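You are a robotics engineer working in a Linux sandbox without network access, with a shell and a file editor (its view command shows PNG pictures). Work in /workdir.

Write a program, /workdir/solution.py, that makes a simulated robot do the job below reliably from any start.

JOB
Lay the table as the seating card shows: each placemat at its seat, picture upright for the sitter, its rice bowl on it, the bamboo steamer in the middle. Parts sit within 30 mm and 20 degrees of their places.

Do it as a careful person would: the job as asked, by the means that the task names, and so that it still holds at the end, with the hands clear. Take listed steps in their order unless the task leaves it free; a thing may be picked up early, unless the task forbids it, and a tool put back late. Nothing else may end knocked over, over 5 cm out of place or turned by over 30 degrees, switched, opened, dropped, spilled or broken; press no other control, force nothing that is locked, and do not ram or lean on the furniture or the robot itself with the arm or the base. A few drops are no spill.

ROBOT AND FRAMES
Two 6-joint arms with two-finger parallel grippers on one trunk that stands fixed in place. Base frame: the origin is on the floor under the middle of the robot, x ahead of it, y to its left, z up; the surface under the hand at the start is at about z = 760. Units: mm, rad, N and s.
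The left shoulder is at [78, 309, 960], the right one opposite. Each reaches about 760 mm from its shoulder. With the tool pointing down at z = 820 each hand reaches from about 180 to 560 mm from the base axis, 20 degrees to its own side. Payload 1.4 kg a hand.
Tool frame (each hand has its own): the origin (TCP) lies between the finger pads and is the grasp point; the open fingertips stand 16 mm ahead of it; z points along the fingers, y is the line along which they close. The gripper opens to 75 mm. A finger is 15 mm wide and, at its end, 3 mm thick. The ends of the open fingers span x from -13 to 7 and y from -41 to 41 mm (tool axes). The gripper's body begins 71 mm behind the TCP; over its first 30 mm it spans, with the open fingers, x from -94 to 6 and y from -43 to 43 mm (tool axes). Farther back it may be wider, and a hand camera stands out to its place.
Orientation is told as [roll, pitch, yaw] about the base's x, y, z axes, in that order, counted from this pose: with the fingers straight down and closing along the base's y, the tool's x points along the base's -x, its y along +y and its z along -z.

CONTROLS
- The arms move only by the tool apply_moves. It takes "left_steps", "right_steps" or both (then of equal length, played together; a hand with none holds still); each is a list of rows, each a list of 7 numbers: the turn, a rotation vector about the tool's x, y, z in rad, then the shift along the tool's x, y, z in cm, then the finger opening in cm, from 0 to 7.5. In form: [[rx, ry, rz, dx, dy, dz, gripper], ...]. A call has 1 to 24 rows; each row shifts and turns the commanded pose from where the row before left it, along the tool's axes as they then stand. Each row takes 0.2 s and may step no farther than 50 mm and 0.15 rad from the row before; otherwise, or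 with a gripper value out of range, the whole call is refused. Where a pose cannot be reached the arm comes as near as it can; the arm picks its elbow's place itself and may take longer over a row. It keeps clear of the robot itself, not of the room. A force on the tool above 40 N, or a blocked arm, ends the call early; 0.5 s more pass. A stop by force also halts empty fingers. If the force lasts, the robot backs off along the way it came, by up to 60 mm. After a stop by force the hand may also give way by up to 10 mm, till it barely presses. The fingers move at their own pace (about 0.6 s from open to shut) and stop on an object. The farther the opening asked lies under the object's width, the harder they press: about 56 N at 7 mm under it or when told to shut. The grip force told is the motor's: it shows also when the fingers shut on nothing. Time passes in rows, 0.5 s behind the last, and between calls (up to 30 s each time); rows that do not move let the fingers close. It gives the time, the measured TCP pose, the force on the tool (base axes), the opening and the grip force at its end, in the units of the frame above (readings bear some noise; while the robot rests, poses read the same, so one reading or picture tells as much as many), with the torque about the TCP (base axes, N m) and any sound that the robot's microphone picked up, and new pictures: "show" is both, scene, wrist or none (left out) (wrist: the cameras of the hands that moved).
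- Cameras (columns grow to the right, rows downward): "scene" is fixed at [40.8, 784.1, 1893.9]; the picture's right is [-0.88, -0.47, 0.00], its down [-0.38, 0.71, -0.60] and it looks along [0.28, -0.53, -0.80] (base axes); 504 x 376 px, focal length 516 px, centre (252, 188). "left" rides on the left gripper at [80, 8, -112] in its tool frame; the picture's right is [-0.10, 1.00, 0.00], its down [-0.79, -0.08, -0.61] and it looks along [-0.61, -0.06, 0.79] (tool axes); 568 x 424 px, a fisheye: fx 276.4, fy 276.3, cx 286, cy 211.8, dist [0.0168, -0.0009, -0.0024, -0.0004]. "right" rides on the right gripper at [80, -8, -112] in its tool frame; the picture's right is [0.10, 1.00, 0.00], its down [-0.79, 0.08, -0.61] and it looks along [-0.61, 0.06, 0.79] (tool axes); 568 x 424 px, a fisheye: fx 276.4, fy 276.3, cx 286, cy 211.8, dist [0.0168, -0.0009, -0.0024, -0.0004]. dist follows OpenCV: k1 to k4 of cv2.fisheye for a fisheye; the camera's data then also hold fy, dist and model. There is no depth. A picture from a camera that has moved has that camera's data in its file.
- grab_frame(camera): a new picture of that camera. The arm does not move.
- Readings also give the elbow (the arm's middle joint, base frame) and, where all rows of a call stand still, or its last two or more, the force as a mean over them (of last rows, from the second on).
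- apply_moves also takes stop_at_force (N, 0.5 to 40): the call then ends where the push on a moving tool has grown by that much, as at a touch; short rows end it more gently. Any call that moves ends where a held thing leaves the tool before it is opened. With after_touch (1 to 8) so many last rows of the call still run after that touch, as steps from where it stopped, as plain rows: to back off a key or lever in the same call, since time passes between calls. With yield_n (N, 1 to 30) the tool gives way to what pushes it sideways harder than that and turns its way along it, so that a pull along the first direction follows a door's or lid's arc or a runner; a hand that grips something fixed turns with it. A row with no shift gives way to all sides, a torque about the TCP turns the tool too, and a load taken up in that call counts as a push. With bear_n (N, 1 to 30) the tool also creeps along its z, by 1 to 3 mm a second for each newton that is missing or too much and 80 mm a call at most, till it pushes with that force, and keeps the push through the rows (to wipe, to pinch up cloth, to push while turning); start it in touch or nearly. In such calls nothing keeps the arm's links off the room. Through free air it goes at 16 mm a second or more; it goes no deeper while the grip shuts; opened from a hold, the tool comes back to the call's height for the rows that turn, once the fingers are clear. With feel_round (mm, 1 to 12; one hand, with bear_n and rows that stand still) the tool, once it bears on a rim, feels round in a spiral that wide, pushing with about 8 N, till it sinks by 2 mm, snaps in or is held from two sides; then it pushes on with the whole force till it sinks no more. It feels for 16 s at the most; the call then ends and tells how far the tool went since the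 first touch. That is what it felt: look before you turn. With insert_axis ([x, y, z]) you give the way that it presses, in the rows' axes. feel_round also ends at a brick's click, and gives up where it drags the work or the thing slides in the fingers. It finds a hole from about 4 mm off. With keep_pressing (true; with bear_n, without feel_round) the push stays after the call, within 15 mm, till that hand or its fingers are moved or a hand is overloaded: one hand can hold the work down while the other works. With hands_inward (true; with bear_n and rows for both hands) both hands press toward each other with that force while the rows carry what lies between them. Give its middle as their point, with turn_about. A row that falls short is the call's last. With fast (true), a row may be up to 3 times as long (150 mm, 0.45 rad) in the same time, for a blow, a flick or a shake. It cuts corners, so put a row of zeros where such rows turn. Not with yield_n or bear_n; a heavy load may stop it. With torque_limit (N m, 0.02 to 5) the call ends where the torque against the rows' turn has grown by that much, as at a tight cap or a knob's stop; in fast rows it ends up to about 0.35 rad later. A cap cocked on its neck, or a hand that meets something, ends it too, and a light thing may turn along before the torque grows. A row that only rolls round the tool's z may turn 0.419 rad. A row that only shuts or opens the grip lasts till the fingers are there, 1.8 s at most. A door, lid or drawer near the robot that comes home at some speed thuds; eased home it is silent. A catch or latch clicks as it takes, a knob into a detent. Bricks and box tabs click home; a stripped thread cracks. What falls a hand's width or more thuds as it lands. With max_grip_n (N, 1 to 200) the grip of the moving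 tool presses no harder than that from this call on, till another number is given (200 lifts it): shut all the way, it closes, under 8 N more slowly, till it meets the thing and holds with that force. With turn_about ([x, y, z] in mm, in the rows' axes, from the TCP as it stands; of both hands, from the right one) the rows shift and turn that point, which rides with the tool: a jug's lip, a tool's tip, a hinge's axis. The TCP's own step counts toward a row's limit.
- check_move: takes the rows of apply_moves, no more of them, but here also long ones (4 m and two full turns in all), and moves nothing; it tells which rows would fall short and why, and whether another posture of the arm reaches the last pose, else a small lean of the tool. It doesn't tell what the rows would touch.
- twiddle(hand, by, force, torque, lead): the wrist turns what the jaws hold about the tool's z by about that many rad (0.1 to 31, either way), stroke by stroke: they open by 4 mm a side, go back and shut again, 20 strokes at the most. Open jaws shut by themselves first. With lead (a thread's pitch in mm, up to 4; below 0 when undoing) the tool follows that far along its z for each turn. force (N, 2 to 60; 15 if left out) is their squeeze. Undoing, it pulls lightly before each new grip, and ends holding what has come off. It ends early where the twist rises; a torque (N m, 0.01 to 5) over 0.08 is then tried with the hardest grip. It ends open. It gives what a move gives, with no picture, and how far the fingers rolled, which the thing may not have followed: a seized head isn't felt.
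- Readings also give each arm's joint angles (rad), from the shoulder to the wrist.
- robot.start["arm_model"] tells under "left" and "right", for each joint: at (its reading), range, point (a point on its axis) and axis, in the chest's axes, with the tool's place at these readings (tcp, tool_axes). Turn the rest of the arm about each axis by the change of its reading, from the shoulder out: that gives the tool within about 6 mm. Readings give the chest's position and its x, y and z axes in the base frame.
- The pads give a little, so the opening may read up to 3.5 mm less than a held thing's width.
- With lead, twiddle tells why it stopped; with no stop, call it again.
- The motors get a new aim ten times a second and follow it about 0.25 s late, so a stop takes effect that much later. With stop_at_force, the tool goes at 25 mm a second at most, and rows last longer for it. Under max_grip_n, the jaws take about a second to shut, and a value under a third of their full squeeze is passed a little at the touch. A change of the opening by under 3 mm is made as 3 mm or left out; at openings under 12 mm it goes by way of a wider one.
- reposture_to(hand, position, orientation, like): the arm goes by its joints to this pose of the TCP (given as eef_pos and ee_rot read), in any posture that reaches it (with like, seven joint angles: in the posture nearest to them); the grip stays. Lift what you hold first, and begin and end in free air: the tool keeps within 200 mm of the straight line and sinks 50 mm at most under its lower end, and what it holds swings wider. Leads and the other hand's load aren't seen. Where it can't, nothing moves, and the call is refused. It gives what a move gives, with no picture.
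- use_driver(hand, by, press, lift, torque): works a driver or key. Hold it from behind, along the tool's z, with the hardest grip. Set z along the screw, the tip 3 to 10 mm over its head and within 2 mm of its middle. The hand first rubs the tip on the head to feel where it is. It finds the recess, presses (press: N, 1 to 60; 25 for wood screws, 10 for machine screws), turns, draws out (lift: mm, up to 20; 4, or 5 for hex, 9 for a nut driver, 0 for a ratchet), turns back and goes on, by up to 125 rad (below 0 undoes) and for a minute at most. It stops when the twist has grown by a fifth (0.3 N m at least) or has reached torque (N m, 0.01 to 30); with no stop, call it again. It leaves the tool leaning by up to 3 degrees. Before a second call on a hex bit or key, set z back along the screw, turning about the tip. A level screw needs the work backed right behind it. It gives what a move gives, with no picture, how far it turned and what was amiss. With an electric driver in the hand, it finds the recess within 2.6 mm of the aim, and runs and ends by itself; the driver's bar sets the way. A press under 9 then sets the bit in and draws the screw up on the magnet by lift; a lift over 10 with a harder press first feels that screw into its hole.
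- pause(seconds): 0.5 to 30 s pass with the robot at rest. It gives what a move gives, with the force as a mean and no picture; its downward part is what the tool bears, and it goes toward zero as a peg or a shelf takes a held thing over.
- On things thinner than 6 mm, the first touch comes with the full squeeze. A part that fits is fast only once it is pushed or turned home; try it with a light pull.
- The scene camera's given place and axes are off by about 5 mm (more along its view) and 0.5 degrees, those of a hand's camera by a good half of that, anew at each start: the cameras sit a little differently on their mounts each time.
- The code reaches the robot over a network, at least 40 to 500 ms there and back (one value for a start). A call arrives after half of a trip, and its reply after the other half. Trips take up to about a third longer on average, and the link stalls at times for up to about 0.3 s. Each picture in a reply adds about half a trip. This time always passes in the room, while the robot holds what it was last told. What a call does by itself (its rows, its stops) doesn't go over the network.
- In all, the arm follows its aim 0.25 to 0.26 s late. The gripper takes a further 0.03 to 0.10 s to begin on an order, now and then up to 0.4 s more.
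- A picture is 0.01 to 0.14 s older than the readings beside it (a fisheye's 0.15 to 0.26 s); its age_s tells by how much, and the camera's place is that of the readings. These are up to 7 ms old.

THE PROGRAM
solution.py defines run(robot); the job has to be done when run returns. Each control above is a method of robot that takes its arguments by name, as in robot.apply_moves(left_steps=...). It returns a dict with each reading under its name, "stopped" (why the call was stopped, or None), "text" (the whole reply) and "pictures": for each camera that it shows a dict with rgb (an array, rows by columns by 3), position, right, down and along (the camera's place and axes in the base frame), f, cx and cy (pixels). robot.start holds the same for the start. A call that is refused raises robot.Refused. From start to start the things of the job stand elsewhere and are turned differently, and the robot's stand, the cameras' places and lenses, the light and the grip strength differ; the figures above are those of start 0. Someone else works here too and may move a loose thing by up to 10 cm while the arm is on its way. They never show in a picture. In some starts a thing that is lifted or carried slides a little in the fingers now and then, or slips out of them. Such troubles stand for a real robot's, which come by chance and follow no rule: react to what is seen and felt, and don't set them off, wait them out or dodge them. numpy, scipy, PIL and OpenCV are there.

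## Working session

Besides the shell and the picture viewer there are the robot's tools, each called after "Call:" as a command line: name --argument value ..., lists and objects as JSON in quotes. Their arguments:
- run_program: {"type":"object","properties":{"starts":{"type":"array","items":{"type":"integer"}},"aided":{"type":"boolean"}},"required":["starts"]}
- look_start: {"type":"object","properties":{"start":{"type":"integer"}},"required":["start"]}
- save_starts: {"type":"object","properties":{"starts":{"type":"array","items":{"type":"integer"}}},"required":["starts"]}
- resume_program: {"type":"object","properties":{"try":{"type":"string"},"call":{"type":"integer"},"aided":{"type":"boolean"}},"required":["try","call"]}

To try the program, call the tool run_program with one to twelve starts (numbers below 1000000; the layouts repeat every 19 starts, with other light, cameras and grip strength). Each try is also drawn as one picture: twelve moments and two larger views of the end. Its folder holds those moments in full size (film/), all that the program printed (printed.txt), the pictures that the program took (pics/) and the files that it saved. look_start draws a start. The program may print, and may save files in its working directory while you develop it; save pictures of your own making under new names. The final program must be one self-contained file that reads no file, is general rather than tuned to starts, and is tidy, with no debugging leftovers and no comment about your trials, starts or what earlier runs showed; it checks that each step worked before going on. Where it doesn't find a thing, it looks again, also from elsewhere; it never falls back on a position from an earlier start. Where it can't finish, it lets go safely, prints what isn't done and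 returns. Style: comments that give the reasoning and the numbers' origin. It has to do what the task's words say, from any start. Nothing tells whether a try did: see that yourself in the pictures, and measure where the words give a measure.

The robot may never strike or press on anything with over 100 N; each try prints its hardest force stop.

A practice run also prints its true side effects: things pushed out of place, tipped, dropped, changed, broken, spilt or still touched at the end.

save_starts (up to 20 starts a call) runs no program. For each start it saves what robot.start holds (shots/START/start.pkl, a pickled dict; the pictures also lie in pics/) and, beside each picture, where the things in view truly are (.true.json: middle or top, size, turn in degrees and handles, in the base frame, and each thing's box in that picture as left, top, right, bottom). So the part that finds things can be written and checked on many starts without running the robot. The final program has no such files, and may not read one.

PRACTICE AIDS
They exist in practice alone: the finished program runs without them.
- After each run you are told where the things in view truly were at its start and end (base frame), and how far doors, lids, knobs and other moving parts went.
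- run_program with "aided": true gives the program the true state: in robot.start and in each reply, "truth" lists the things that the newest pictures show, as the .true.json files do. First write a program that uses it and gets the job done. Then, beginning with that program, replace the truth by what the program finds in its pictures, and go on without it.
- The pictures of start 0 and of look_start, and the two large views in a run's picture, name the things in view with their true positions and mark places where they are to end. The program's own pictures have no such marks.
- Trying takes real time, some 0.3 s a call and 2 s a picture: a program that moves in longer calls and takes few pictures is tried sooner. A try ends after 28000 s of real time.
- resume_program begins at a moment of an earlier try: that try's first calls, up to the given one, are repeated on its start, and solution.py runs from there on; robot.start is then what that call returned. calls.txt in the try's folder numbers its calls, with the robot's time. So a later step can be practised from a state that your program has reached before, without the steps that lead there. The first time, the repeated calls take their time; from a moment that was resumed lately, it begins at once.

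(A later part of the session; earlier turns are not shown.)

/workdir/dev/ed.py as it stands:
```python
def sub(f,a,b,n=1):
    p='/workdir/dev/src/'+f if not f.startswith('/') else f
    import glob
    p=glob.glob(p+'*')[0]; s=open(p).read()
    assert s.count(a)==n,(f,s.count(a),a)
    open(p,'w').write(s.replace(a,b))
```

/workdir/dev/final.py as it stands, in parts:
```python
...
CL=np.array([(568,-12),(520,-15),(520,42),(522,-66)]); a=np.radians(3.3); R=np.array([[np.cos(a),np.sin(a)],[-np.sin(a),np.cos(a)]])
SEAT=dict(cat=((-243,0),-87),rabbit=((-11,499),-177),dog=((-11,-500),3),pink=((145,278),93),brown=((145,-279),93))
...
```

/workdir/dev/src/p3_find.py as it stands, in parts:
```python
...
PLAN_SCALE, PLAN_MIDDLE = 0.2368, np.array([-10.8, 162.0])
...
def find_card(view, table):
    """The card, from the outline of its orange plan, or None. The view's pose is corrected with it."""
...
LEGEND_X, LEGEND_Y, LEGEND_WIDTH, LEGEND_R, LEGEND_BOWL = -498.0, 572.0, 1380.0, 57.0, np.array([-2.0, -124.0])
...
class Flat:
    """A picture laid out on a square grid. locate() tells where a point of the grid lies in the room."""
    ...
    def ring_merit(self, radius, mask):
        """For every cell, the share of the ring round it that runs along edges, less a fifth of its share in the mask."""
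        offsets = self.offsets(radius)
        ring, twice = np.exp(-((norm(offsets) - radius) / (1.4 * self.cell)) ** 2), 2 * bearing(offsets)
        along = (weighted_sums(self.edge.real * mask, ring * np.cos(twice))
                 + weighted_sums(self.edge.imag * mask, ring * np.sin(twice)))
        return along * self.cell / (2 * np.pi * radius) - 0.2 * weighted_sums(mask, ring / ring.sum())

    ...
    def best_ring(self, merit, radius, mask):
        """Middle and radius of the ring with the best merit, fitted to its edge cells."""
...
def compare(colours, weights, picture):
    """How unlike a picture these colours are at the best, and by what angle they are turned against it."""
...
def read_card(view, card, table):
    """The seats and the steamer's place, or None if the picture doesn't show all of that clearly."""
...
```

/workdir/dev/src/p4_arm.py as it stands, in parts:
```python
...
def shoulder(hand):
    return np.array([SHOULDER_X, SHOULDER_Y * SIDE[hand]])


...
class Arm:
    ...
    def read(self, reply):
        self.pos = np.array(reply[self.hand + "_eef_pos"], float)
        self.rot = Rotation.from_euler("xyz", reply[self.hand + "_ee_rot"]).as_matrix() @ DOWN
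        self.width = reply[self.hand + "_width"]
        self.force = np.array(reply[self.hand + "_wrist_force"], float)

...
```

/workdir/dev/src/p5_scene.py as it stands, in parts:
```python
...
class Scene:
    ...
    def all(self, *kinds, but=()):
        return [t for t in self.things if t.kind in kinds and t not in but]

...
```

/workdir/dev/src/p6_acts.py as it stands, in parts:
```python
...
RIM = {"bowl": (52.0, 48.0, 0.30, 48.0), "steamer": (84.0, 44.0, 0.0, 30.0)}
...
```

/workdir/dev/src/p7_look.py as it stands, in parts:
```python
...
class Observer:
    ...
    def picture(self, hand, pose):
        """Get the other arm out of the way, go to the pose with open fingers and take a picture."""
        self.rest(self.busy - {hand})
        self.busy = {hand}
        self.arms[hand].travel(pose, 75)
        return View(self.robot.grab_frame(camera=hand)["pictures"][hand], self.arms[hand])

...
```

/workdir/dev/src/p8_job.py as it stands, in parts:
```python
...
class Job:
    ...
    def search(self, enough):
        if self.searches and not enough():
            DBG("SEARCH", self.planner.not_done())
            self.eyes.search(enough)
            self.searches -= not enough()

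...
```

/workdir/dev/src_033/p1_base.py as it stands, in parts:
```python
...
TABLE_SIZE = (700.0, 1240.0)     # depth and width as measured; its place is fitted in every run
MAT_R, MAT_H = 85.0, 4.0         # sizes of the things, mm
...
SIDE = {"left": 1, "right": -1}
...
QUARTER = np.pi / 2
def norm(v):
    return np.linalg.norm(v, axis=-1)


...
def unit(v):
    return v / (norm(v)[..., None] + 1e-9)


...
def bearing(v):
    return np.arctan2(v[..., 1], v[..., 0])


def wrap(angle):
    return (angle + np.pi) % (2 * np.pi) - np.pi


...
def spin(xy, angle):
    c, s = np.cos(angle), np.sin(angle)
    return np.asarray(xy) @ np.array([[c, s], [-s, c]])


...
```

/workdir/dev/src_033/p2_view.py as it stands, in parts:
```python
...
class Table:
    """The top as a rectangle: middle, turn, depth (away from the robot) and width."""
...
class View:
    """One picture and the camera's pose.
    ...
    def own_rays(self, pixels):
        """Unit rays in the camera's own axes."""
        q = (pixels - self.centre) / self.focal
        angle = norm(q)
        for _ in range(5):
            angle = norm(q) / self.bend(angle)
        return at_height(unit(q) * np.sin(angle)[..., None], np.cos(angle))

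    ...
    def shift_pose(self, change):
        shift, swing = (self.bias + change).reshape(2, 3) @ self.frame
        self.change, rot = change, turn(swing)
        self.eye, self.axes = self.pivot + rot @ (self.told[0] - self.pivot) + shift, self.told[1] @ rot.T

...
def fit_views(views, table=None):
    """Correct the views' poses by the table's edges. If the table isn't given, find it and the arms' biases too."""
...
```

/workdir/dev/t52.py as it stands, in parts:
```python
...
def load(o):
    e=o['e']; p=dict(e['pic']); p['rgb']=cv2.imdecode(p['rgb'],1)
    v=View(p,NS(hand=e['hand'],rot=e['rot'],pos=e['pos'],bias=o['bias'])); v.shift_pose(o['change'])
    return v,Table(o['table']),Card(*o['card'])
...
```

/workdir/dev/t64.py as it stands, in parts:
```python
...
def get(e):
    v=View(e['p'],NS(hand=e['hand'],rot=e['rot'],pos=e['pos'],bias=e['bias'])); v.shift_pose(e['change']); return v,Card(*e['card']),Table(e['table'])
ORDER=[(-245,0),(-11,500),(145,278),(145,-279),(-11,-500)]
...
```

```bash
cd /workdir/dev; cat > t65.py <<'E'
exec(open('t64.py').read().split("if __name__")[0])
for run,i,e in C:
    view,card,table=get(e)
    flat = Flat(view, (-600, -780), (400, 680), 4.0, card.on_plan)
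    on_plan = (np.abs(flat.xy) < np.array(TABLE_SIZE) / 2 - 20).all(-1)
    merit = flat.ring_merit(MAT_R, flat.seen) * on_plan
    spots = []
    while merit.max() > 0.135:
        spots.append(flat.best_ring(merit, MAT_R, on_plan)[0])
        merit[norm(flat.xy - spots[-1]) < 2 * MAT_R] = 0
    spots=np.array(spots[:6]); spots=[spots[norm(spots-o).argmin()] for o in ORDER]
    cells = [np.array([LEGEND_X, LEGEND_Y - i * LEGEND_WIDTH / 5]) for i in range(5)]
    offs=np.array(list(product((-7,0,7),repeat=2)))
    P=[flat.picture(xy,flat.seen)[0] for xy in spots]
    U=np.array([[[compare(*flat.picture(xy+o,flat.seen,LEGEND_R/MAT_R),p)[0] for o in offs] for xy in cells] for p in P])
    best=np.array([offs[U[k,k].argmin()] for k in range(5)]); U=U.min(-1)
    d=np.diag(U); O=U+np.eye(5)*9
    swap=min((U[a,b]+U[b,a])/(U[a,a]+U[b,b]) for a in range(5) for b in range(a))
    print(f'{run[4:]:8}{i:2} {e["hand"][0]} {d.max():.2f} r {(d/O.min(1)).max():.2f} sw {1/swap:.2f}',best.mean(0),'err',(np.array(spots)-[(-243,0),(-11,499),(145,278),(145,-279),(-11,-500)]).round().astype(int).ravel())
E
python3 t65.py
```

```text
start16  4 r 0.10 r 0.38 sw 0.36 [0. 0.] err [0 3 1 1 0 1 0 2 1 2]
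start16  5 l 0.11 r 0.57 sw 0.46 [ 0.  -2.8] err [ 0 -2 -1  0 -1 -1  0 -3  0 -1]
start16  6 r 0.11 r 0.48 sw 0.43 [0.  2.8] err [0 3 0 2 1 2 1 1 1 2]
start20  4 r 0.10 r 0.43 sw 0.41 [-7.   2.8] err [-2  4  1  6  1  4  1  1  0  0]
start24  4 r 0.09 r 0.37 sw 0.33 [0. 0.] err [0 3 1 2 0 2 0 1 0 1]
start7   4 l 0.12 r 0.52 sw 0.47 [-5.6 -4.2] err [-2 -2 -1  2  0  0  1 -5  0 -4]
start21  4 l 0.11 r 0.50 sw 0.42 [ 0.  -2.8] err [ 0 -1  0  0  0 -1  0 -3  0 -1]
start21  5 r 0.09 r 0.43 sw 0.38 [0.  1.4] err [1 2 2 1 0 0 0 1 1 2]
start21  6 l 0.12 r 0.65 sw 0.50 [-1.4 -2.8] err [-1 -2 -1  0 -1 -1 -1 -4 -1 -2]
start23  4 l 0.12 r 0.58 sw 0.48 [-4.2 -2.8] err [-1 -1 -1  1  0  0  0 -3  0 -3]
start25  4 r 0.10 r 0.37 sw 0.35 [0. 0.] err [ 0  2  0  2  0  0 -1  1  1  2]
start25  5 l 0.11 r 0.50 sw 0.44 [-5.6 -4.2] err [-2 -2 -1  1  0  0  0 -5 -1 -3]
start27  4 r 0.11 r 0.43 sw 0.40 [0. 0.] err [ 2  0  0 -2 -2 -1 -2  1  0  3]
start28  4 l 0.11 r 0.48 sw 0.42 [0. 0.] err [ 1  0 -1 -2 -1 -1 -1  0  1  2]
start29  4 r 0.12 r 0.44 sw 0.41 [-5.6  0. ] err [-1  3  0  4  0  3  0  1 -1  1]
start30  4 r 0.11 r 0.43 sw 0.42 [-7.   2.8] err [-2  4  0  6  1  4  0  1 -1  0]
start32  4 r 0.08 r 0.34 sw 0.30 [0. 0.] err [ 1  1 -1 -1  0  0 -2  1  0  2]
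start33  4 r 0.10 r 0.48 sw 0.41 [0. 0.] err [-1  2  0  3  0  1  0  0  0  1]
start33  5 l 0.13 r 0.72 sw 0.60 [-7.  -2.8] err [-3 -3  1  0  1 -2  1 -6 -1 -5]
start34  4 r 0.10 r 0.39 sw 0.37 [-7.   1.4] err [-3  4  0  7  1  6  1  1  0 -1]
start34  5 l 0.13 r 0.61 sw 0.51 [-5.6 -2.8] err [-1 -3  0  1  1 -2  1 -4  0 -3]
start36  4 l 0.11 r 0.54 sw 0.48 [0. 0.] err [ 0 -1  0 -2  0 -2  0  0 -1  2]
start37  4 r 0.11 r 0.46 sw 0.43 [-5.6  0. ] err [-2  3 -1  4 -1  4 -1  1 -1  1]
start38  4 r 0.11 r 0.45 sw 0.41 [-2.8  0. ] err [-1  3  0  4  0  2  0  0 -1  0]
start39  4 l 0.11 r 0.55 sw 0.44 [-1.4 -1.4] err [-2 -1 -1  1 -1 -1  0 -4  0 -3]
start40  4 l 0.13 r 0.70 sw 0.57 [-2.8 -2.8] err [-2 -1  0  2  0 -1  0 -4  0 -3]
start41  4 r 0.12 r 0.50 sw 0.49 [-5.6  0. ] err [-2  3  0  4  1  2  0  0 -1  1]
start42  4 l 0.12 r 0.64 sw 0.56 [-4.2 -1.4] err [-2  0  0  2  0  0  1 -3  0 -2]
start43  4 r 0.09 r 0.35 sw 0.31 [0. 0.] err [ 2  2  2 -1 -1 -1 -1  1  1  3]
start45  4 l 0.11 r 0.45 sw 0.41 [-5.6 -4.2] err [-1 -3  0  1  0  0  0 -3  0 -3]
start45  5 r 0.09 r 0.37 sw 0.33 [-7.   2.8] err [-3  5  0  9  1  6  1  2  0 -1]
start45  6 l 0.12 r 0.45 sw 0.40 [-5.6 -4.2] err [-2 -3  0  1  1 -1  1 -5  0 -4]
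start45  7 r 0.10 r 0.49 sw 0.43 [-7.   2.8] err [-4  6 -1 11  2  8  1  1  0  0]
start45  8 l 0.12 r 0.47 sw 0.44 [-2.8 -2.8] err [-1 -2 -1  1  0  0  0 -2  0 -2]
start45  9 r 0.09 r 0.36 sw 0.32 [-7.   4.2] err [-2  5  0  8  1  6  1  2  0  0]
start45 10 l 0.11 r 1.04 sw 0.42 [-4.2 -2.8] err [-1 -2 -1  1  0  0 -1 -3  0 -3]
start45 11 r 0.10 r 0.41 sw 0.36 [-7.   2.8] err [-3  5  0  8  2  6  2  0  0 -1]
start45 12 l 0.11 r 0.47 sw 0.39 [-5.6 -4.2] err [-2 -3  0  2  0  0  0 -4  0 -3]
start46  4 r 0.08 r 0.36 sw 0.31 [0. 0.] err [ 0  1  0  2  0  2 -1  1 -1  1]
start49  4 r 0.12 r 0.44 sw 0.40 [-5.6  0. ] err [-1  3  0  4  0  4 -1  2 -1  1]
start50  4 l 0.10 r 0.46 sw 0.39 [0. 0.] err [ 1  0  0  0  0 -1  0 -1  0  2]
start51  4 r 0.11 r 0.51 sw 0.44 [0. 0.] err [-1  1  0  3  0  1 -1  0 -1  0]
start56  4 r 0.09 r 0.47 sw 0.41 [0. 0.] err [-1  2  0  2  0  1  1  1  0  1]
```

```bash
cd /workdir/dev; cat > t66.py <<'E'
exec(open('t64.py').read().split("if __name__")[0])
import sys
def border_of(self, mask):
        border = (mask > cv2.erode(mask, np.ones((3, 3)))) & (cv2.erode(self.clear, np.ones((5, 5))) > 0)
        soft = cv2.GaussianBlur(self.wood, (0, 0), 1.0)
        slope = np.stack(np.gradient(soft)[::-1], -1)[border]
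        sharp = norm(slope) > SH
        slope, pixels, level = slope[sharp], np.argwhere(border)[sharp, ::-1], soft[border][sharp]
        half = 0.5 if K is None else K*np.median(self.wood[mask>0])
        return pixels + slope * ((half - level) / norm(slope) ** 2)[:, None], unit(slope)
View.border_of=border_of
TR={}
for run in {r for r,_,_ in C}:
    for e in pickle.load(open(f'../runs/{run}/log.pkl','rb'))[:8]:
        for t in e['truth'] or []:
            if 'card' in t['name']: TR[run]=np.r_[t['centre'][:2],t['yaw']+90]
for K,SH in ((None,.08),(.55,.08),(.5,.08),(.45,.08),(.5,.05)):
  E=[];CE=[];OF=[]
  for run,i,e in C:
    if run.endswith('45') and i>7: continue
    view,card,table=get(e); view.shift_pose(np.zeros(6)); fit_views([view],table); card=find_card(view,table)
    if not card: print('none',run,i); continue
    flat = Flat(view, (-600, -780), (400, 680), 4.0, card.on_plan)
    on_plan = (np.abs(flat.xy) < np.array(TABLE_SIZE) / 2 - 20).all(-1)
    merit = flat.ring_merit(MAT_R, flat.seen) * on_plan
    spots = []
    while merit.max() > 0.135:
        spots.append(flat.best_ring(merit, MAT_R, on_plan)[0])
        merit[norm(flat.xy - spots[-1]) < 2 * MAT_R] = 0
    spots=np.array(spots[:6]); spots=[spots[norm(spots-o).argmin()] for o in ORDER+[(-27,0)]]
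    E.append(np.ravel(spots)); CE.append(np.r_[card.xy,np.degrees(card.yaw)]-TR[run])
  print(K,SH,'mean',np.mean(E,0),'\n   sd',np.std(E,0),'card',np.mean(CE,0),np.std(CE,0))
E
python3 t66.py
```

```text
None 0.08 mean [-244.     1.   -11.1  501.1  145.1  279.   145.  -279.8  -11.2 -500.3  -27.3    0.1] 
   sd [1.4 2.4 0.7 2.8 0.8 2.5 0.8 2.4 0.6 2.2 0.6 2.3] card [ 0.2 -4.1 -0.4] [2.9 3.2 0.9]
0.55 0.08 mean [-241.1    0.4  -10.9  496.2  143.7  276.1  143.5 -277.5  -10.8 -496.   -26.9   -0.3] 
   sd [0.8 1.  0.8 1.2 0.6 1.3 0.7 0.9 0.5 0.9 0.5 0.9] card [-2.8 -4.8 -0.5] [2.7 3.4 0.6]
0.5 0.08 mean [-239.8    0.4  -10.7  494.   143.   274.7  142.8 -276.5  -10.8 -493.8  -26.7   -0.5] 
   sd [0.8 1.7 0.9 1.7 0.6 2.1 0.8 1.5 0.5 1.3 0.5 1.8] card [-5.  -4.6 -0.5] [2.7 4.  0.6]
0.45 0.08 mean [-238.5    0.2  -10.5  491.7  142.4  273.2  142.  -275.4  -10.8 -491.7  -26.5   -0.7] 
   sd [0.8 2.7 0.8 2.4 0.7 3.1 0.8 2.5 0.6 2.  0.6 2.9] card [-7.3 -4.4 -0.5] [2.7 4.7 0.5]
0.5 0.05 mean [-239.8    0.3  -10.9  493.8  142.9  274.7  142.8 -276.2  -10.7 -493.7  -26.7   -0.4] 
   sd [0.8 1.8 1.  1.8 0.7 2.2 0.8 1.6 0.6 1.3 0.6 1.9] card [-4.9 -6.1 -0.5] [2.8 6.4 0.6]
```

```bash
cd /workdir/dev; cat > e_53.py <<'E'
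from ed import sub
sub('p2','''    def border_of(self, mask):
        """Points on the sharp border of a red patch, to a part of a pixel, and the way inward at each."""
''','''    def border_of(self, mask, midway=0.5):
        """Points on the sharp border of a red patch, where its redness is midway, and the way inward at each."""
''')
sub('p2','((0.5 - level) /','((midway - level) /')
sub('p3','''        own = view.own_rays(view.border_of(patch)[0])[::2]
''','''        # At this level sharp and blurred cameras see the outline in the same place.
        own = view.own_rays(view.border_of(patch, 0.55 * np.median(view.wood[patch > 0]))[0])[::2]
''')
sub('p3','PLAN_SCALE, PLAN_MIDDLE = 0.2368,','PLAN_SCALE, PLAN_MIDDLE = 0.2382,')
sub('p3','while merit.max() > 0.17:','while merit.max() > 0.135:')
E
python3 e_53.py; cat > t67.py <<'E'
exec(open('t64.py').read().split("if __name__")[0])
TR={}
for run in {r for r,_,_ in C}:
    for e in pickle.load(open(f'../runs/{run}/log.pkl','rb'))[:8]:
        for t in e['truth'] or []:
            if 'card' in t['name']: TR[run]=np.r_[t['centre'][:2],t['yaw']+90]
B=[];CE=[];E=[]
for run,i,e in C:
    if run.endswith('45') and i>7: continue
    view,card,table=get(e); view.shift_pose(np.zeros(6)); fit_views([view],table); card=find_card(view,table)
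    flat = Flat(view, (-600, -780), (400, 680), 4.0, card.on_plan)
    on_plan = (np.abs(flat.xy) < np.array(TABLE_SIZE) / 2 - 20).all(-1)
    merit = flat.ring_merit(MAT_R, flat.seen) * on_plan
    spots = []; ms=[]
    while merit.max() > 0.07:
        ms.append(merit.max())
        spots.append(flat.best_ring(merit, MAT_R, on_plan)[0])
        merit[norm(flat.xy - spots[-1]) < 2 * MAT_R] = 0
    spots=np.array(spots[:6]); spots=[spots[norm(spots-o).argmin()] for o in ORDER]
    cells = [np.array([LEGEND_X, LEGEND_Y - i * LEGEND_WIDTH / 5]) for i in range(5)]
    offs=np.array(list(product((-9,-6,-3,0,3,6,9),repeat=2)))
    P=[flat.picture(xy,flat.seen)[0] for xy in spots]
    U=np.array([[compare(*flat.picture(xy+o,flat.seen,LEGEND_R/MAT_R),p)[0] for o in offs] for xy,p in zip(cells,P)])
    B.append((offs[U.argmin(1)]+cells).ravel()); CE.append(np.r_[np.r_[card.xy,np.degrees(card.yaw)]-TR[run],100*ms[5],100*(ms+[0])[6],100*U.min(1).max()]); E.append(np.ravel(spots))
print(np.mean(B,0),np.std(B,0)); print(np.mean(E,0),np.std(E,0)); print(np.mean(CE,0),np.std(CE,0),np.min(CE,0),np.max(CE,0))
E
python3 t67.py
```

```text
[-496.5  568.9 -495.6  294.2 -495.3   19.1 -495.5 -255.8 -494.5 -530.7] [1.7 1.9 1.4 1.6 1.5 1.4 1.6 0.8 1.1 1.6]
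[-241.2    0.4  -10.8  496.2  143.7  275.9  143.4 -277.6  -10.9 -495.9] [0.8 0.9 0.8 1.2 0.6 1.1 0.6 0.8 0.6 0.9]
[-1.8 -3.7 -0.5 27.3  1.7  9.4] [2.6 3.3 0.7 5.1 3.3 1.2] [-7.1 -9.2 -1.5 15.3  0.   7.8] [ 5.6  3.3  1.3 37.7  9.2 12.6]
```

```bash
cd /workdir/dev; cat > e_54.py <<'E'
from ed import sub
sub('p3','while merit.max() > 0.135:','while merit.max() > 0.125:')
sub('p3','-498.0, 572.0, 1380.0,','-495.5, 569.0, 1375.0,')
sub('p3','''    shown = [flat.picture(xy, flat.seen, LEGEND_R / MAT_R) for xy in cells]
    unlike = np.array([[compare(*icon, seat.picture)[0] for icon in shown] for seat in seats])
''','''    # A pixel covers some 7 mm of the plan, so each small picture is tried in a few places.
    shown = [[flat.picture(xy + off, flat.seen, LEGEND_R / MAT_R) for off in product((0, -5, 5), repeat=2)]
             for xy in cells]
    unlike = np.array([[min(compare(*icon, seat.picture)[0] for icon in icons) for icons in shown] for seat in seats])
''')
sub('p3','if row[i] > 0.16 or shown[i][1].sum() < 0.9','if row[i] > 0.18 or shown[i][0][1].sum() < 0.9')
E
python3 e_54.py; cat > t68.py <<'E'
exec(open('t64.py').read().split("if __name__")[0])
import time
for run,i,e in C:
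    view,card,table=get(e); view.shift_pose(np.zeros(6)); fit_views([view],table); card=find_card(view,table); t0=time.time()
    r=card and read_card(view,card,table)
    if not r: print(run,i,'NONE'); continue
    S=sorted(r[0],key=lambda s:-s.xy[1]); print(run[4:],i,''.join('g' if s.tint[1]>.42 else 'b' if s.tint[2]>.42 else 'w' for s in S),len({id(s.tint) for s in S}),'%.1fs'%(time.time()-t0),end=' ; ')
E
python3 t68.py; cd ..; for s in 49 39; do grep -B6 -A6 "HINDERED" runs/037_start$s/dbg.txt | cut -c1-330; done
```

```text
033_start16 4 NONE
033_start16 5 NONE
start16 6 gwwwb 3 2.6s ; start20 4 gwwwb 3 2.8s ; start24 4 gwwwb 3 2.9s ; start7 4 gwwwb 3 2.7s ; 034_start21 4 NONE
034_start21 5 NONE
start21 6 gwwwb 3 2.9s ; start23 4 gwwwb 3 2.7s ; 034_start25 4 NONE
start25 5 gwwwb 3 2.7s ; start27 4 gwwwb 3 2.8s ; start28 4 gwwwb 3 2.9s ; start29 4 gwwwb 3 3.0s ; start30 4 gwwwb 3 3.0s ; start32 4 gwwwb 3 2.9s ; 034_start33 4 NONE
start33 5 gwwwb 3 2.9s ; start34 4 gwwwb 3 2.8s ; start34 5 gwwwb 3 2.8s ; start36 4 gwwwb 3 2.6s ; start37 4 gwwwb 3 2.6s ; start38 4 gwwwb 3 2.7s ; 037_start39 4 NONE
start40 4 gwwwb 3 2.9s ; start41 4 gwwwb 3 2.7s ; start42 4 gwwwb 3 2.6s ; start43 4 gwwwb 3 2.8s ; start45 4 gwwwb 3 2.8s ; start45 5 gwwwb 3 2.9s ; start45 6 gwwwb 3 2.9s ; start45 7 gwwwb 3 3.0s ; 037_start45 8 NONE
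037_start45 9 NONE
037_start45 10 NONE
037_start45 11 NONE
start45 12 gwwwb 3 3.0s ; start46 4 gwwwb 3 3.1s ; start49 4 gwwwb 3 2.9s ; start50 4 gwwwb 3 2.8s ; start51 4 gwwwb 3 2.9s ; start56 4 gwwwb 3 3.1s ;   carried [-4.  4. -4.] sag 3.1000000000000227 width 12.4
  set [ 0. -1. -7.] width 12.2
  look#69 r bowl[ 547 -520]d[11 -6]
STEP 24 c408 t723 set a bowl in its place r bowl[ 547 -520] to [ 536. -513.]  
  hover [('bowl', array([ 550., -515.]), 5)] [3. 4.]
  grasp [-1.  0. -1.] width 11.7
  HINDERED ['time: 736.4', "right joints allow a turn about the tool's z of: [2.618, -1.396]", 'stops so far: 1, the hardest at 40 N', 'stopped in row 1 (right hand): the force on the tool passed its limit at 40 N (the readings are from after the stop); the commanded pose is now the measured one'] [ 532. -466.  812.] [ 531. -466
  look#71 r
  look#72 l
STEP 25 c421 t745 set a bowl in its place l bowl[282 407] to [473. 489.]  
  hover [('bowl', array([281., 407.]), 5)] [-1. -0.]
  grasp [ 2. -1. -1.] width 11.3
  carried [ 1. -4.  0.] sag 4.899999999999977 width 10.3
  grasp [-0. -1. -1.] width 11.9
  carried [-9. -1. -3.] sag 8.299999999999955 width 10.5
  set [-0. -0. -8.] width 10.5
  look#97 r bowl[ 741 -299]d[  7 -12]
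STEP 30 c521 t899 set a bowl in its place r bowl[ 741 -299] to [ 734. -288.]  
  hover [('bowl', array([ 738., -309.]), 4)] [ -4. -10.]
  HINDERED ['time: 912.1', "right joints allow a turn about the tool's z of: [0.349, -0.873]", 'stops so far: 1, the hardest at 40 N', 'stopped in row 1 (right hand): the force on the tool passed its limit at 40 N (the readings are from after the stop); the commanded pose is now the measured one'] [ 686. -299.  825.] [ 676. -299
  look#99 r bowl[ 735 -310]d[ -6 -11]
STEP 31 c530 t918 set a bowl in its place r bowl[ 735 -310] to [ 733. -265.]  
  hover [('bowl', array([ 733., -318.]), 4)] [-3. -8.]
  grasp [ 4. -3.  5.] width 4.1
  carried [-13.  -4. -12.] sag 13.700000000000045 width 3.4
  set [6. 0. 3.] width 3.4
```

```bash
cd /workdir; grep "HINDERED" runs/037_start{49,39}/dbg.txt | cut -c330-; grep -n -E "^ *(41[0-9]|42[0-9]|43[0-5])[ .:]" runs/037_start49/calls.txt | cut -c1-200;  grep -A22 "STEP 29 " runs/037_start39/dbg.txt | cut -c1-200; grep -A28 "STEP 31 " runs/037_start39/dbg.txt | cut -c1-200
```

```text
. -466.  812.] [ 531. -466.  811.] [-12.  60.  42. 171. -15. -33.]
. -299.  825.] [ 676. -299.  814.] [ -3.  61.  43. 151.  -3.  95.]
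410:410 726.7 s grab_frame
411:411 729.0 s apply_moves
412:412 729.9 s apply_moves
413:413 732.2 s apply_moves
414:414 735.5 s apply_moves
415:415 736.4 s apply_moves
416:416 738.4 s apply_moves
417:417 740.8 s apply_moves
418:418 740.9 s grab_frame
419:419 743.8 s apply_moves
420:420 745.3 s apply_moves
421:421 745.4 s grab_frame
422:422 748.4 s apply_moves
423:423 748.6 s grab_frame
424:424 750.9 s apply_moves
425:425 751.7 s apply_moves
426:426 754.0 s apply_moves
427:427 758.0 s apply_moves
428:428 759.3 s apply_moves
429:429 760.8 s apply_moves
430:430 763.6 s apply_moves
431:431 764.9 s apply_moves
432:432 766.6 s apply_moves
433:433 767.7 s apply_moves
434:434 769.1 s apply_moves
435:435 770.2 s apply_moves
STEP 29 c504 t864 set a bowl in its place r bowl[ 343 -576] to [ 734. -287.]  
  hover [('bowl', array([ 338., -582.]), 5)] [-5. -5.]
  grasp [-0. -1. -1.] width 11.9
  carried [-9. -1. -3.] sag 8.299999999999955 width 10.5
  set [-0. -0. -8.] width 10.5
  look#97 r bowl[ 741 -299]d[  7 -12]
STEP 30 c521 t899 set a bowl in its place r bowl[ 741 -299] to [ 734. -288.]  
  hover [('bowl', array([ 738., -309.]), 4)] [ -4. -10.]
  HINDERED ['time: 912.1', "right joints allow a turn about the tool's z of: [0.349, -0.873]", 'stops so far: 1, the hardest at 40 N', 'stopped in row 1 (right hand): the force on the tool passed its 
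  look#99 r bowl[ 735 -310]d[ -6 -11]
STEP 31 c530 t918 set a bowl in its place r bowl[ 735 -310] to [ 733. -265.]  
  hover [('bowl', array([ 733., -318.]), 4)] [-3. -8.]
  grasp [ 4. -3.  5.] width 4.1
  carried [-13.  -4. -12.] sag 13.700000000000045 width 3.4
  set [6. 0. 3.] width 3.4
  look#101 r bowl[ 747 -278]d[ 14 -13] ERR pink b[684. 281.]z762t0 map pink[686 282]a-9 da6
STEP 32 c546 t946 set a bowl in its place r bowl[ 747 -278] to [ 720. -274.]  
  hover [('bowl', array([ 746., -285.]), 4)] [-2. -7.]
  grasp [ 1. -2. -2.] width 12.2
  carried [-12.  -3.  -3.] sag 20.799999999999955 width 10.2
  set [ 4. -0. -2.] width 10.2
  look#103 r bowl[ 732 -285]d[ 12 -11] ERR pink b[684. 281.]z762t0 map pink[686 283]a-9 da6
  look#104 l
STEP 31 c530 t918 set a bowl in its place r bowl[ 735 -310] to [ 733. -265.]  
  hover [('bowl', array([ 733., -318.]), 4)] [-3. -8.]
  grasp [ 4. -3.  5.] width 4.1
  carried [-13.  -4. -12.] sag 13.700000000000045 width 3.4
  set [6. 0. 3.] width 3.4
  look#101 r bowl[ 747 -278]d[ 14 -13] ERR pink b[684. 281.]z762t0 map pink[686 282]a-9 da6
STEP 32 c546 t946 set a bowl in its place r bowl[ 747 -278] to [ 720. -274.]  
  hover [('bowl', array([ 746., -285.]), 4)] [-2. -7.]
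  grasp [ 1. -2. -2.] width 12.2
  carried [-12.  -3.  -3.] sag 20.799999999999955 width 10.2
  set [ 4. -0. -2.] width 10.2
  look#103 r bowl[ 732 -285]d[ 12 -11] ERR pink b[684. 281.]z762t0 map pink[686 283]a-9 da6
  look#104 l
STEP 33 c565 t980 set a bowl in its place l bowl[352 471] to [692. 275.]  
  hover [('bowl', array([348., 469.]), 4)] [-4. -1.]
  grasp [ 2. -0.  0.] width 4.8
  carried [-15.   3.  -3.] sag 7.600000000000023 width 3.7
  set [ 2. -0.  0.] width 3.7
  look#106 l bowl[703 279]d[11  4]
  look#107 r
STEP 34 c585 t1018 set a bowl in its place r bowl[ 321 -234] to [ 595. -517.]  
  hover [('bowl', array([ 316., -231.]), 4)] [-5.  2.]
  grasp [ 0.  1. -2.] width 12.2
  carried [-5.  4.  2.] sag 6.7000000000000455 width 11.2
  set [1. 0. 0.] width 11.2
  look#109 r bowl[ 603 -518]d[ 8 -1]
  look#110 l
STEP 35 c605 t1054 set a bowl in its place l bowl[313 319] to [529. 484.]  
  hover [('bowl', array([313., 317.]), 4)] [-0. -2.]
```

```bash
cd /workdir/dev; cat > t69.py <<'E'
import re
exec(open('ds.py').read())
R=[]
for d in sorted(glob.glob('../runs/03[47]_start*')):
    run=os.path.basename(d); L=pickle.load(open(d+'/log.pkl','rb')); lines=open(d+'/dbg.txt').read().split('\n')
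    st=[(i,l) for i,l in enumerate(lines) if l.startswith('STEP')]
    for k,(i,l) in enumerate(st):
        m=re.match(r'STEP (\d+) c(\d+) t\d+ (set a \w+ in its place|park a \w+) ([lr]) (\w+)\[\s*(-?\d+)\s+(-?\d+)\] to \[\s*(-?\d+)\.\s+(-?\d+)\.\]',l)
        if not m: continue
        body=lines[i:st[k+1][0] if k+1<len(st) else None]
        if not any(b.startswith('  set') for b in body): continue
        c=int(m[2]); a=np.array([float(m[6]),float(m[7])]); b=np.array([float(m[8]),float(m[9])])
        e=next(e for e in L if e['call']>c and e['tag']=='look_from'); h=next(e for e in L if e['call']>c and e['tag']=='last_look')
        T=[np.array(t['centre'][:2]) for t in e['truth'] if m[5] in t['name']]
        T0=[np.array(t['centre'][:2]) for t in h['truth'] if m[5] in t['name']]
        if not T or not T0: continue
        t=min(T,key=lambda t:norm(t-b)); t0=min(T0,key=lambda t:norm(t-a)); hand={'l':'left','r':'right'}[m[4]]; u=unit(b-shoulder(hand))
        dm=re.search(r'look#.*?'+m[5]+r'\[[^\]]*\]d\[\s*(-?\d+)\s+(-?\d+)\]','\n'.join(body))
        w=[float(x) for x in re.findall(r'width ([\d.]+)','\n'.join(body))]
        R.append(dict(run=run[4:],n=int(m[1]),label=m[3][:4],kind=m[5],hand=m[4],far=norm(b-shoulder(hand)),far0=norm(a-shoulder(hand)),L=norm(b-a),rad=(t-b)@u,tan=(t-b)@spin(u,QUARTER)*SIDE[hand],w=w[0],e=t-b,e0=t0-a))
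for kind in ('bowl','steamer'):
  for lo,hi in ((0,380),(380,470),(470,560),(560,800)):
   for short in (0,1):
    for hand in 'lr':
      A=[r for r in R if r['kind']==kind and lo<=r['far']<hi and r['hand']==hand and (r['L']<60)==short]
      if len(A)>1: print(kind,lo,hi,'short' if short else 'long ',hand,len(A),'rad %.1f+-%.1f tan %.1f+-%.1f'%(np.mean([r['rad'] for r in A]),np.std([r['rad'] for r in A]),np.mean([r['tan'] for r in A]),np.std([r['tan'] for r in A])),'w<7: %d'%sum(r['w']<7 for r in A))
print(sum(r['label']=='set ' and r['L']<60 for r in R),'resets of',sum(r['label']=='set ' and r['L']>=60 for r in R))
E
python3 t69.py; cd ..; grep -h GOALS runs/037_start{40,41,42}/dbg.txt | cut -c1-250;  grep -h END runs/037_start{40,41,42}/dbg.txt | cut -c1-350
```

```text
bowl 0 380 long  l 30 rad 4.8+-3.5 tan 3.1+-7.6 w<7: 4
bowl 0 380 long  r 17 rad 6.3+-5.6 tan -4.5+-9.5 w<7: 0
bowl 0 380 short l 6 rad 0.3+-7.0 tan -2.0+-10.1 w<7: 0
bowl 0 380 short r 6 rad 5.1+-6.6 tan 8.1+-9.4 w<7: 0
bowl 380 470 long  l 28 rad 2.8+-4.8 tan -2.0+-9.0 w<7: 0
bowl 380 470 long  r 9 rad 4.0+-4.2 tan 4.2+-10.1 w<7: 0
bowl 380 470 short l 15 rad 6.3+-4.0 tan 3.4+-6.6 w<7: 0
bowl 380 470 short r 3 rad 5.3+-4.4 tan -0.9+-4.5 w<7: 0
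bowl 470 560 long  l 14 rad 6.3+-3.5 tan 2.3+-4.2 w<7: 1
bowl 470 560 long  r 17 rad 7.0+-3.0 tan 0.6+-6.5 w<7: 1
bowl 470 560 short l 4 rad 8.0+-1.6 tan 3.6+-1.9 w<7: 0
bowl 470 560 short r 10 rad 9.9+-1.9 tan -1.6+-4.3 w<7: 2
bowl 560 800 long  l 23 rad 6.2+-5.0 tan 0.6+-6.4 w<7: 1
bowl 560 800 long  r 29 rad 4.1+-3.3 tan 1.3+-7.5 w<7: 1
bowl 560 800 short l 17 rad 4.7+-8.3 tan 0.3+-10.6 w<7: 8
bowl 560 800 short r 12 rad 4.4+-4.9 tan 7.5+-6.6 w<7: 7
steamer 0 380 long  r 19 rad 9.1+-4.2 tan -1.9+-6.3 w<7: 14
steamer 0 380 short r 3 rad 5.8+-1.7 tan -0.9+-5.6 w<7: 3
steamer 380 470 long  r 3 rad 3.0+-2.3 tan -3.8+-3.9 w<7: 2
steamer 470 560 long  r 16 rad 4.3+-2.5 tan 4.7+-9.6 w<7: 12
steamer 470 560 short l 3 rad 2.6+-3.9 tan 5.4+-11.6 w<7: 3
steamer 470 560 short r 3 rad 11.2+-9.3 tan -9.8+-16.0 w<7: 1
steamer 560 800 long  r 7 rad 1.9+-1.4 tan 15.0+-2.1 w<7: 7
steamer 560 800 short r 7 rad 2.4+-4.6 tan 12.5+-4.0 w<7: 6
79 resets of 138
GOALS {'rabbit': [530.0, 478.0], 'dog': [584.0, -524.0], 'cat': [323.0, -36.0], 'pink': [698.0, 263.0], 'brown': [728.0, -297.0]} middle [541. -26.] table [568. -22.] 3.0897585585523766 card [795.  36.] [804.   8.]
GOALS {'dog': [538.0, -562.0], 'cat': [277.0, -74.0], 'rabbit': [483.0, 439.0], 'brown': [682.0, -333.0], 'pink': [652.0, 225.0]} middle [494. -63.] table [522. -63.] 3.2053521181411644 card [ 774. -127.] [ 796. -120.]
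GOALS {'dog': [588.0, -521.0], 'rabbit': [531.0, 480.0], 'cat': [326.0, -33.0], 'pink': [700.0, 267.0], 'brown': [732.0, -292.0]} middle [543. -22.] table [571. -19.] 3.198273531548169 card [755.  85.] [797.  80.]
END bowl[541 481] bowl[313 -42] brown[ 728 -299]a6 dog[ 588 -526]a3 rabbit[532 482]a-0 cat[325 -36]a3 bowl[ 589 -520] bowl[ 726 -303] bowl[706 255] steamer[551 -23] pink[698 259]a6
END bowl[279 -63] bowl[482 441] brown[ 671 -329]a-6 rabbit[484 439]a-6 dog[ 534 -562]a6 cat[277 -66]a-3 steamer[503 -51] bowl[ 542 -567] bowl[ 686 -330] bowl[662 219] pink[652 221]a-3
END bowl[533 485] bowl[322 -41] brown[ 727 -294]a-0 dog[ 586 -512]a3 rabbit[528 475]a-0 cat[325 -33]a-3 bowl[ 585 -524] bowl[ 733 -303] bowl[695 260] steamer[544 -23] pink[679 267]a-0
```

```bash
cd /workdir/dev; sed -i 's/SEAT=dict(.*/SEAT=dict(cat=((-241,0),-87),rabbit=((-11,496),-177),dog=((-11,-496),3),pink=((143.6,276.5),93),brown=((143.6,-277),93))/' final.py; cat > t70.py <<'E'
import re
exec(open('ds.py').read())
R=[]
import sys
for d in sorted(sum((glob.glob(f'../runs/{r}_start*') for r in sys.argv[1:]),[])):
    run=os.path.basename(d); L=pickle.load(open(d+'/log.pkl','rb')); lines=open(d+'/dbg.txt').read().split('\n')
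    st=[(i,l) for i,l in enumerate(lines) if l.startswith('STEP')]
    for k,(i,l) in enumerate(st):
        m=re.match(r'STEP (\d+) c(\d+) t\d+ (set a \w+ in its place|park a \w+) ([lr]) (\w+)\[\s*(-?\d+)\s+(-?\d+)\] to \[\s*(-?\d+)\.\s+(-?\d+)\.\]',l)
        if not m: continue
        body='\n'.join(lines[i:st[k+1][0] if k+1<len(st) else None])
        if '  set' not in body: continue
        c=int(m[2]); a=np.array([float(m[6]),float(m[7])]); b=np.array([float(m[8]),float(m[9])])
        e=next(e for e in L if e['call']>c and e['tag']=='look_from'); h=next(e for e in L if e['call']>c and e['tag']=='last_look')
        T=[np.array(t['centre'][:2]) for t in e['truth'] if m[5] in t['name']]
        T0=[np.array(t['centre'][:2]) for t in h['truth'] if m[5] in t['name']]
        if not T or not T0: continue
        t=min(T,key=lambda t:norm(t-b)); t0=min(T0,key=lambda t:norm(t-a)); hand={'l':'left','r':'right'}[m[4]]
        vec=lambda pat:np.array([float(x) for x in re.findall(r'-?[\d.]+',re.search(pat,body)[1])]) if re.search(pat,body) else np.zeros(2)
        off=vec(r'hover.*\] \[([^\]]*)\]\n'); g=vec(r'grasp \[([^\]]*)\]'); s=vec(r'  set \[([^\]]*)\]')
        y=h['rot'][:2,1]; inward=unit(y)*np.sign(y@(a-h['pos'][:2])); fwd=unit(-h['rot'][:2,0]); u=unit(a-shoulder(hand))
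        w=[float(x) for x in re.findall(r'width ([\d.]+)',body)]
        R.append(dict(run=run[4:],n=int(m[1]),kind=m[5],hand=m[4],far=norm(b-shoulder(hand)),L=norm(b-a),inward=inward,fwd=fwd,u=u,ub=unit(b-shoulder(hand)),e=t-b,maperr=a-t0,off=off,g=g,s=s,w=w,swing=wrap(bearing(fwd)-bearing(u)),slip=(t-t0)-(b-a)-(s-g)[:2]))
if __name__=='__main__':
  for kind in ('bowl','steamer'):
    for lo,hi in ((0,60),(60,150)):
      for deep in (0,1):
        A=[r for r in R if r['kind']==kind and lo<=r['L']<hi and (r['w'][0]>7)==deep]
        if not A: continue
        f=lambda k,d:'%s.%s %.1f+-%.1f'%(k,d,np.mean([r[k][:2]@r[d] for r in A]),np.std([r[k][:2]@r[d] for r in A]))
        print(kind,lo,hi,'deep',deep,len(A),*[f(k,d) for k in ('slip','e','off','maperr','s') for d in ('inward','fwd')],sep=' | ')
E
python3 t70.py 033 034 037
```

```text
bowl | 0 | 60 | deep | 0 | 17 | slip.inward 6.9+-2.8 | slip.fwd 8.9+-4.5 | e.inward 4.1+-7.1 | e.fwd 6.3+-5.4 | off.inward -2.2+-5.3 | off.fwd 1.2+-4.7 | maperr.inward 2.5+-3.0 | maperr.fwd 2.0+-3.1 | s.inward 2.5+-2.7 | s.fwd 0.1+-1.6
bowl | 0 | 60 | deep | 1 | 59 | slip.inward 8.6+-4.7 | slip.fwd 5.8+-4.3 | e.inward 7.1+-5.7 | e.fwd 6.5+-5.1 | off.inward 1.3+-4.2 | off.fwd 2.2+-5.0 | maperr.inward 1.4+-4.5 | maperr.fwd 0.5+-4.9 | s.inward -0.2+-1.7 | s.fwd 0.9+-1.4
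bowl | 60 | 150 | deep | 1 | 30 | slip.inward 7.0+-4.4 | slip.fwd 2.1+-4.7 | e.inward 8.6+-6.1 | e.fwd 5.6+-5.2 | off.inward 1.0+-5.5 | off.fwd 1.2+-4.0 | maperr.inward -1.9+-3.3 | maperr.fwd -2.2+-3.4 | s.inward -0.4+-1.3 | s.fwd 1.0+-1.2
steamer | 0 | 60 | deep | 0 | 15 | slip.inward 0.2+-3.4 | slip.fwd 10.0+-5.3 | e.inward 0.3+-4.6 | e.fwd 10.8+-4.5 | off.inward -1.3+-4.6 | off.fwd -2.6+-3.2 | maperr.inward 1.0+-4.5 | maperr.fwd 0.0+-1.8 | s.inward 2.3+-2.8 | s.fwd 0.6+-1.7
steamer | 0 | 60 | deep | 1 | 3 | slip.inward 2.7+-0.5 | slip.fwd 18.0+-0.6 | e.inward 4.7+-2.5 | e.fwd 23.3+-5.9 | off.inward 4.1+-0.9 | off.fwd 2.4+-1.0 | maperr.inward 0.5+-1.1 | maperr.fwd -4.7+-3.1 | s.inward 2.4+-2.3 | s.fwd 1.1+-1.5
```

```bash
cd /workdir/dev; cat > e_55.py <<'E'
from ed import sub
sub('p6','''SWINGS = np.linspace''','''# As measured, how far from its aim it comes to stand: towards the fingers' front, and away from the hand.
CREEP = {"bowl": (6.0, 7.5), "steamer": (11.5, 1.0)}
SWINGS = np.linspace''')
sub('p6','''    kind, opening = thing.kind, RIM[thing.kind][3]
''','''    kind, opening = thing.kind, RIM[thing.kind][3]
    creep = spin(np.multiply(CREEP[kind], (1, side)), bearing(path[-1] - shoulder(arm.hand)) + swings[-1])
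    path = path - np.linspace(0, creep, len(path))
''')
E
python3 e_55.py; cat > t71.py <<'E'
import re,sys
exec(open('ds.py').read())
from final import CL,SEAT,R as ROT
out={}
for d in sorted(sum((glob.glob(f'../runs/{r}_start*') for r in sys.argv[1:]),[])):
    txt=open(d+'/dbg.txt').read()
    if 'GOALS' not in txt: continue
    L=pickle.load(open(d+'/log.pkl','rb')); t=Table(L[-1]['table']); c=CL[norm(CL-t.middle).argmin()]
    T={}
    for e in L:
        for x in e['truth'] or []: T[x['name'].split()[0]]=np.array(x['centre'][:2])
    end=re.search(r'END (.*)',txt)[1]; s=os.path.basename(d)[4:].ljust(8)+' table %s %.1f %s'%(t.middle-c,np.degrees(t.yaw),t.size)
    for k,kk in [(k,k) for k in SEAT]+[('steamer','bamboo')]:
        m=re.search(k+r'\[\s*(-?\d+)\s+(-?\d+)\]',end); xy=np.array([float(m[1]),float(m[2])])
        err=spin(xy-t.middle,-t.yaw)-spin(T[kk]-c,-np.radians(3.3)); out.setdefault(k,[]).append(err); s+=f' {k[:3]}{err.round().astype(int)}'
    print(s)
for k,v in out.items(): print(k,np.mean(v,0),np.std(v,0))
E
python3 t71.py 033 034 037
```

```text
start16  table [-3.1  1.2] 3.1 [ 698.8 1241. ] cat[ 0 12] rab[ 1 -4] dog[-1 -4] pin[ 0 -1] bro[ 0 -6] ste[0 1]
start20  table [-0.5 -3.9] 3.3 [ 701.6 1239.5] cat[-1  6] rab[1 0] dog[-3  1] pin[-1  0] bro[-2  1] ste[-1  8]
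start24  table [-8.6 -7.5] 3.2 [ 700.9 1239.4] cat[3 8] rab[4 4] dog[1 6] pin[2 6] bro[0 5] ste[2 4]
start7   table [ -4.1 -10.5] 3.1 [ 699.5 1241.2] cat[ 1 16] rab[1 5] dog[0 4] pin[1 4] bro[1 3] ste[0 9]
start21  table [-3.3 -2.7] 3.2 [ 699.2 1235.2] cat[-3  8] rab[ 2 -2] dog[-1  2] pin[ 0 -4] bro[-2  1] ste[0 2]
start23  table [-0.6 -5.8] 3.1 [ 702.5 1241.8] cat[-2  2] rab[1 2] dog[-3 -1] pin[1 2] bro[-2  1] ste[-2  3]
start25  table [-1.5 -4. ] 1.8 [ 698.  1240.1] cat[ 2 -4] rab[-2 -4] dog[ 5 -3] pin[-2 -5] bro[ 2 -4] ste[-2 -1]
start27  table [-3.8 -1.5] 3.7 [ 699.1 1238.7] cat[ 3 -4] rab[2 2] dog[-1  6] pin[1 1] bro[0 1] ste[ 3 -6]
start28  table [-0.  -5.2] 3.3 [ 698.8 1240.2] cat[ 1 12] rab[0 4] dog[-1  4] pin[-1  3] bro[0 4] ste[-1  9]
start29  table [-8.1  1.4] 2.9 [ 700.  1240.3] cat[  3 -12] rab[ 2 -5] dog[ 2 -2] pin[ 3 -6] bro[ 1 -3] ste[ 1 -8]
start30  table [-4.5  4. ] 3.5 [ 699.1 1239.9] cat[  3 -12] rab[ 2 -3] dog[ 1 -2] pin[ 1 -3] bro[-1 -5] ste[  3 -10]
start32  table [-6.   1.1] 3.0 [ 700.6 1240.6] cat[  4 -17] rab[ 5 -5] dog[ 5 -3] pin[ 5 -6] bro[ 3 -7] ste[  2 -12]
start33  table [-5.3  5.4] 2.9 [ 702.8 1242.6] cat[-7 -2] rab[ 3 -5] dog[ 2 -5] pin[ 4 -8] bro[ 2 -6] ste[ 0 -3]
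start34  table [-1.7 -2.4] 3.3 [ 699.  1239.7] cat[ 0 -2] rab[1 0] dog[-2  2] pin[-1  0] bro[-2  0] ste[-2  2]
start36  table [0.3 4.6] 3.1 [ 699.7 1241.1] cat[1 2] rab[ 2 -5] dog[ 1 -5] pin[ 3 -7] bro[ 1 -6] ste[ 0 -1]
start37  table [-6.1 -5.5] 3.4 [ 704.  1240.6] cat[-1  1] rab[4 4] dog[-1  5] pin[5 4] bro[1 3] ste[4 1]
start38  table [-3.6 -0.2] 3.4 [ 699.2 1239.2] cat[-1 -2] rab[1 0] dog[-1  0] pin[-1  1] bro[-2  0] ste[-1 -2]
start39  table [ 4.6 -2. ] 3.5 [ 702.2 1239.9] cat[-3  4] rab[1 0] dog[-5  1] pin[0 0] bro[-3  2] ste[-3  4]
start40  table [-0.2 -9.6] 3.1 [ 698.7 1239.5] cat[-2 14] rab[1 0] dog[-3  1] pin[-1  5] bro[-4  3] ste[-4 11]
start41  table [0.  3.3] 3.2 [ 700.3 1240. ] cat[ 3 -7] rab[ 4 -3] dog[ 2 -3] pin[ 3 -5] bro[ 1 -4] ste[ 2 -3]
start42  table [ 2.6 -7. ] 3.2 [ 699.9 1239.9] cat[-2  7] rab[0 1] dog[-3  1] pin[-2  2] bro[-1  2] ste[-2  6]
start43  table [-1.9 -9.1] 3.1 [ 698.3 1240.1] cat[1 6] rab[2 6] dog[0 5] pin[1 7] bro[1 4] ste[-1  7]
start46  table [ 2.5 -5.3] 3.5 [ 701.  1239.2] cat[2 6] rab[0 2] dog[-2  5] pin[0 4] bro[1 2] ste[0 9]
start49  table [-1.8  0.3] 3.5 [ 701.  1240.5] cat[ 2 -6] rab[ 2 -1] dog[ 0 -1] pin[ 2 -4] bro[ 1 -4] ste[ 2 -5]
start50  table [-4.2  4.6] 3.6 [ 703.6 1240. ] cat[0 1] rab[ 6 -4] dog[-1 -4] pin[ 5 -5] bro[ 1 -2] ste[-2  5]
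start51  table [-3.4  4.5] 3.7 [ 700.2 1239.6] cat[  5 -14] rab[ 6 -5] dog[ 1 -3] pin[ 3 -4] bro[ 3 -8] ste[  4 -12]
start56  table [-5.3 -4.4] 3.3 [ 703.6 1241.7] cat[-1  0] rab[3 4] dog[0 3] pin[2 2] bro[1 3] ste[2 3]
cat [0.3 0.9] [2.6 8.5]
rabbit [ 2.1 -0.3] [1.8 3.5]
dog [-0.2  0.3] [2.2 3.4]
pink [ 1.3 -0.6] [2.1 4.2]
brown [ 0.  -0.7] [1.7 3.9]
steamer [0.1 0.8] [2.2 6.5]
```

```bash
cd /workdir/dev; nproc; ls -la /tmp/E.pkl; cat t58.py
```

```text
2
-rw-r--r-- 1 agent agent 227591 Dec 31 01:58 /tmp/E.pkl
exec(open('t50.py').read().split("if __name__")[0])
from multiprocessing import Pool
def prep(run):
    L=log_of(run); out=[]
    for i,e in enumerate(L):
        if e['table'] is None or e['tag'] not in ('look_from','last_look') or i<len(L)-36: continue
        v,table,card,e=vof(L,i)
        if e['tag']=='last_look': v.shift_pose(np.zeros(6))
        T=np.array([t['centre'] for t in e['truth'] if 'bowl' in t['name'] or 'steamer' in t['name']])
        for t in find_tall(v,table,card):
            k=norm(T[:,:2]-t.xy).argmin()
            if t.doubt<GOOD+2: out.append(dict(run=run,i=i,tag=e['tag'],hand=e['hand'],kind=t.kind,doubt=t.doubt,xy=t.xy,true=T[k],eye=v.eye,edges=sorted(v.edges),change=v.change,table=table.values))
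    return out
if __name__=='__main__':
    runs=[r.split('/')[-2] for r in sorted(glob.glob('/workdir/runs/034*/log.pkl'))]
    with Pool(2) as P: S=sum(P.map(prep,runs),[])
    pickle.dump(S,open('/tmp/E.pkl','wb')); print(len(S))
```

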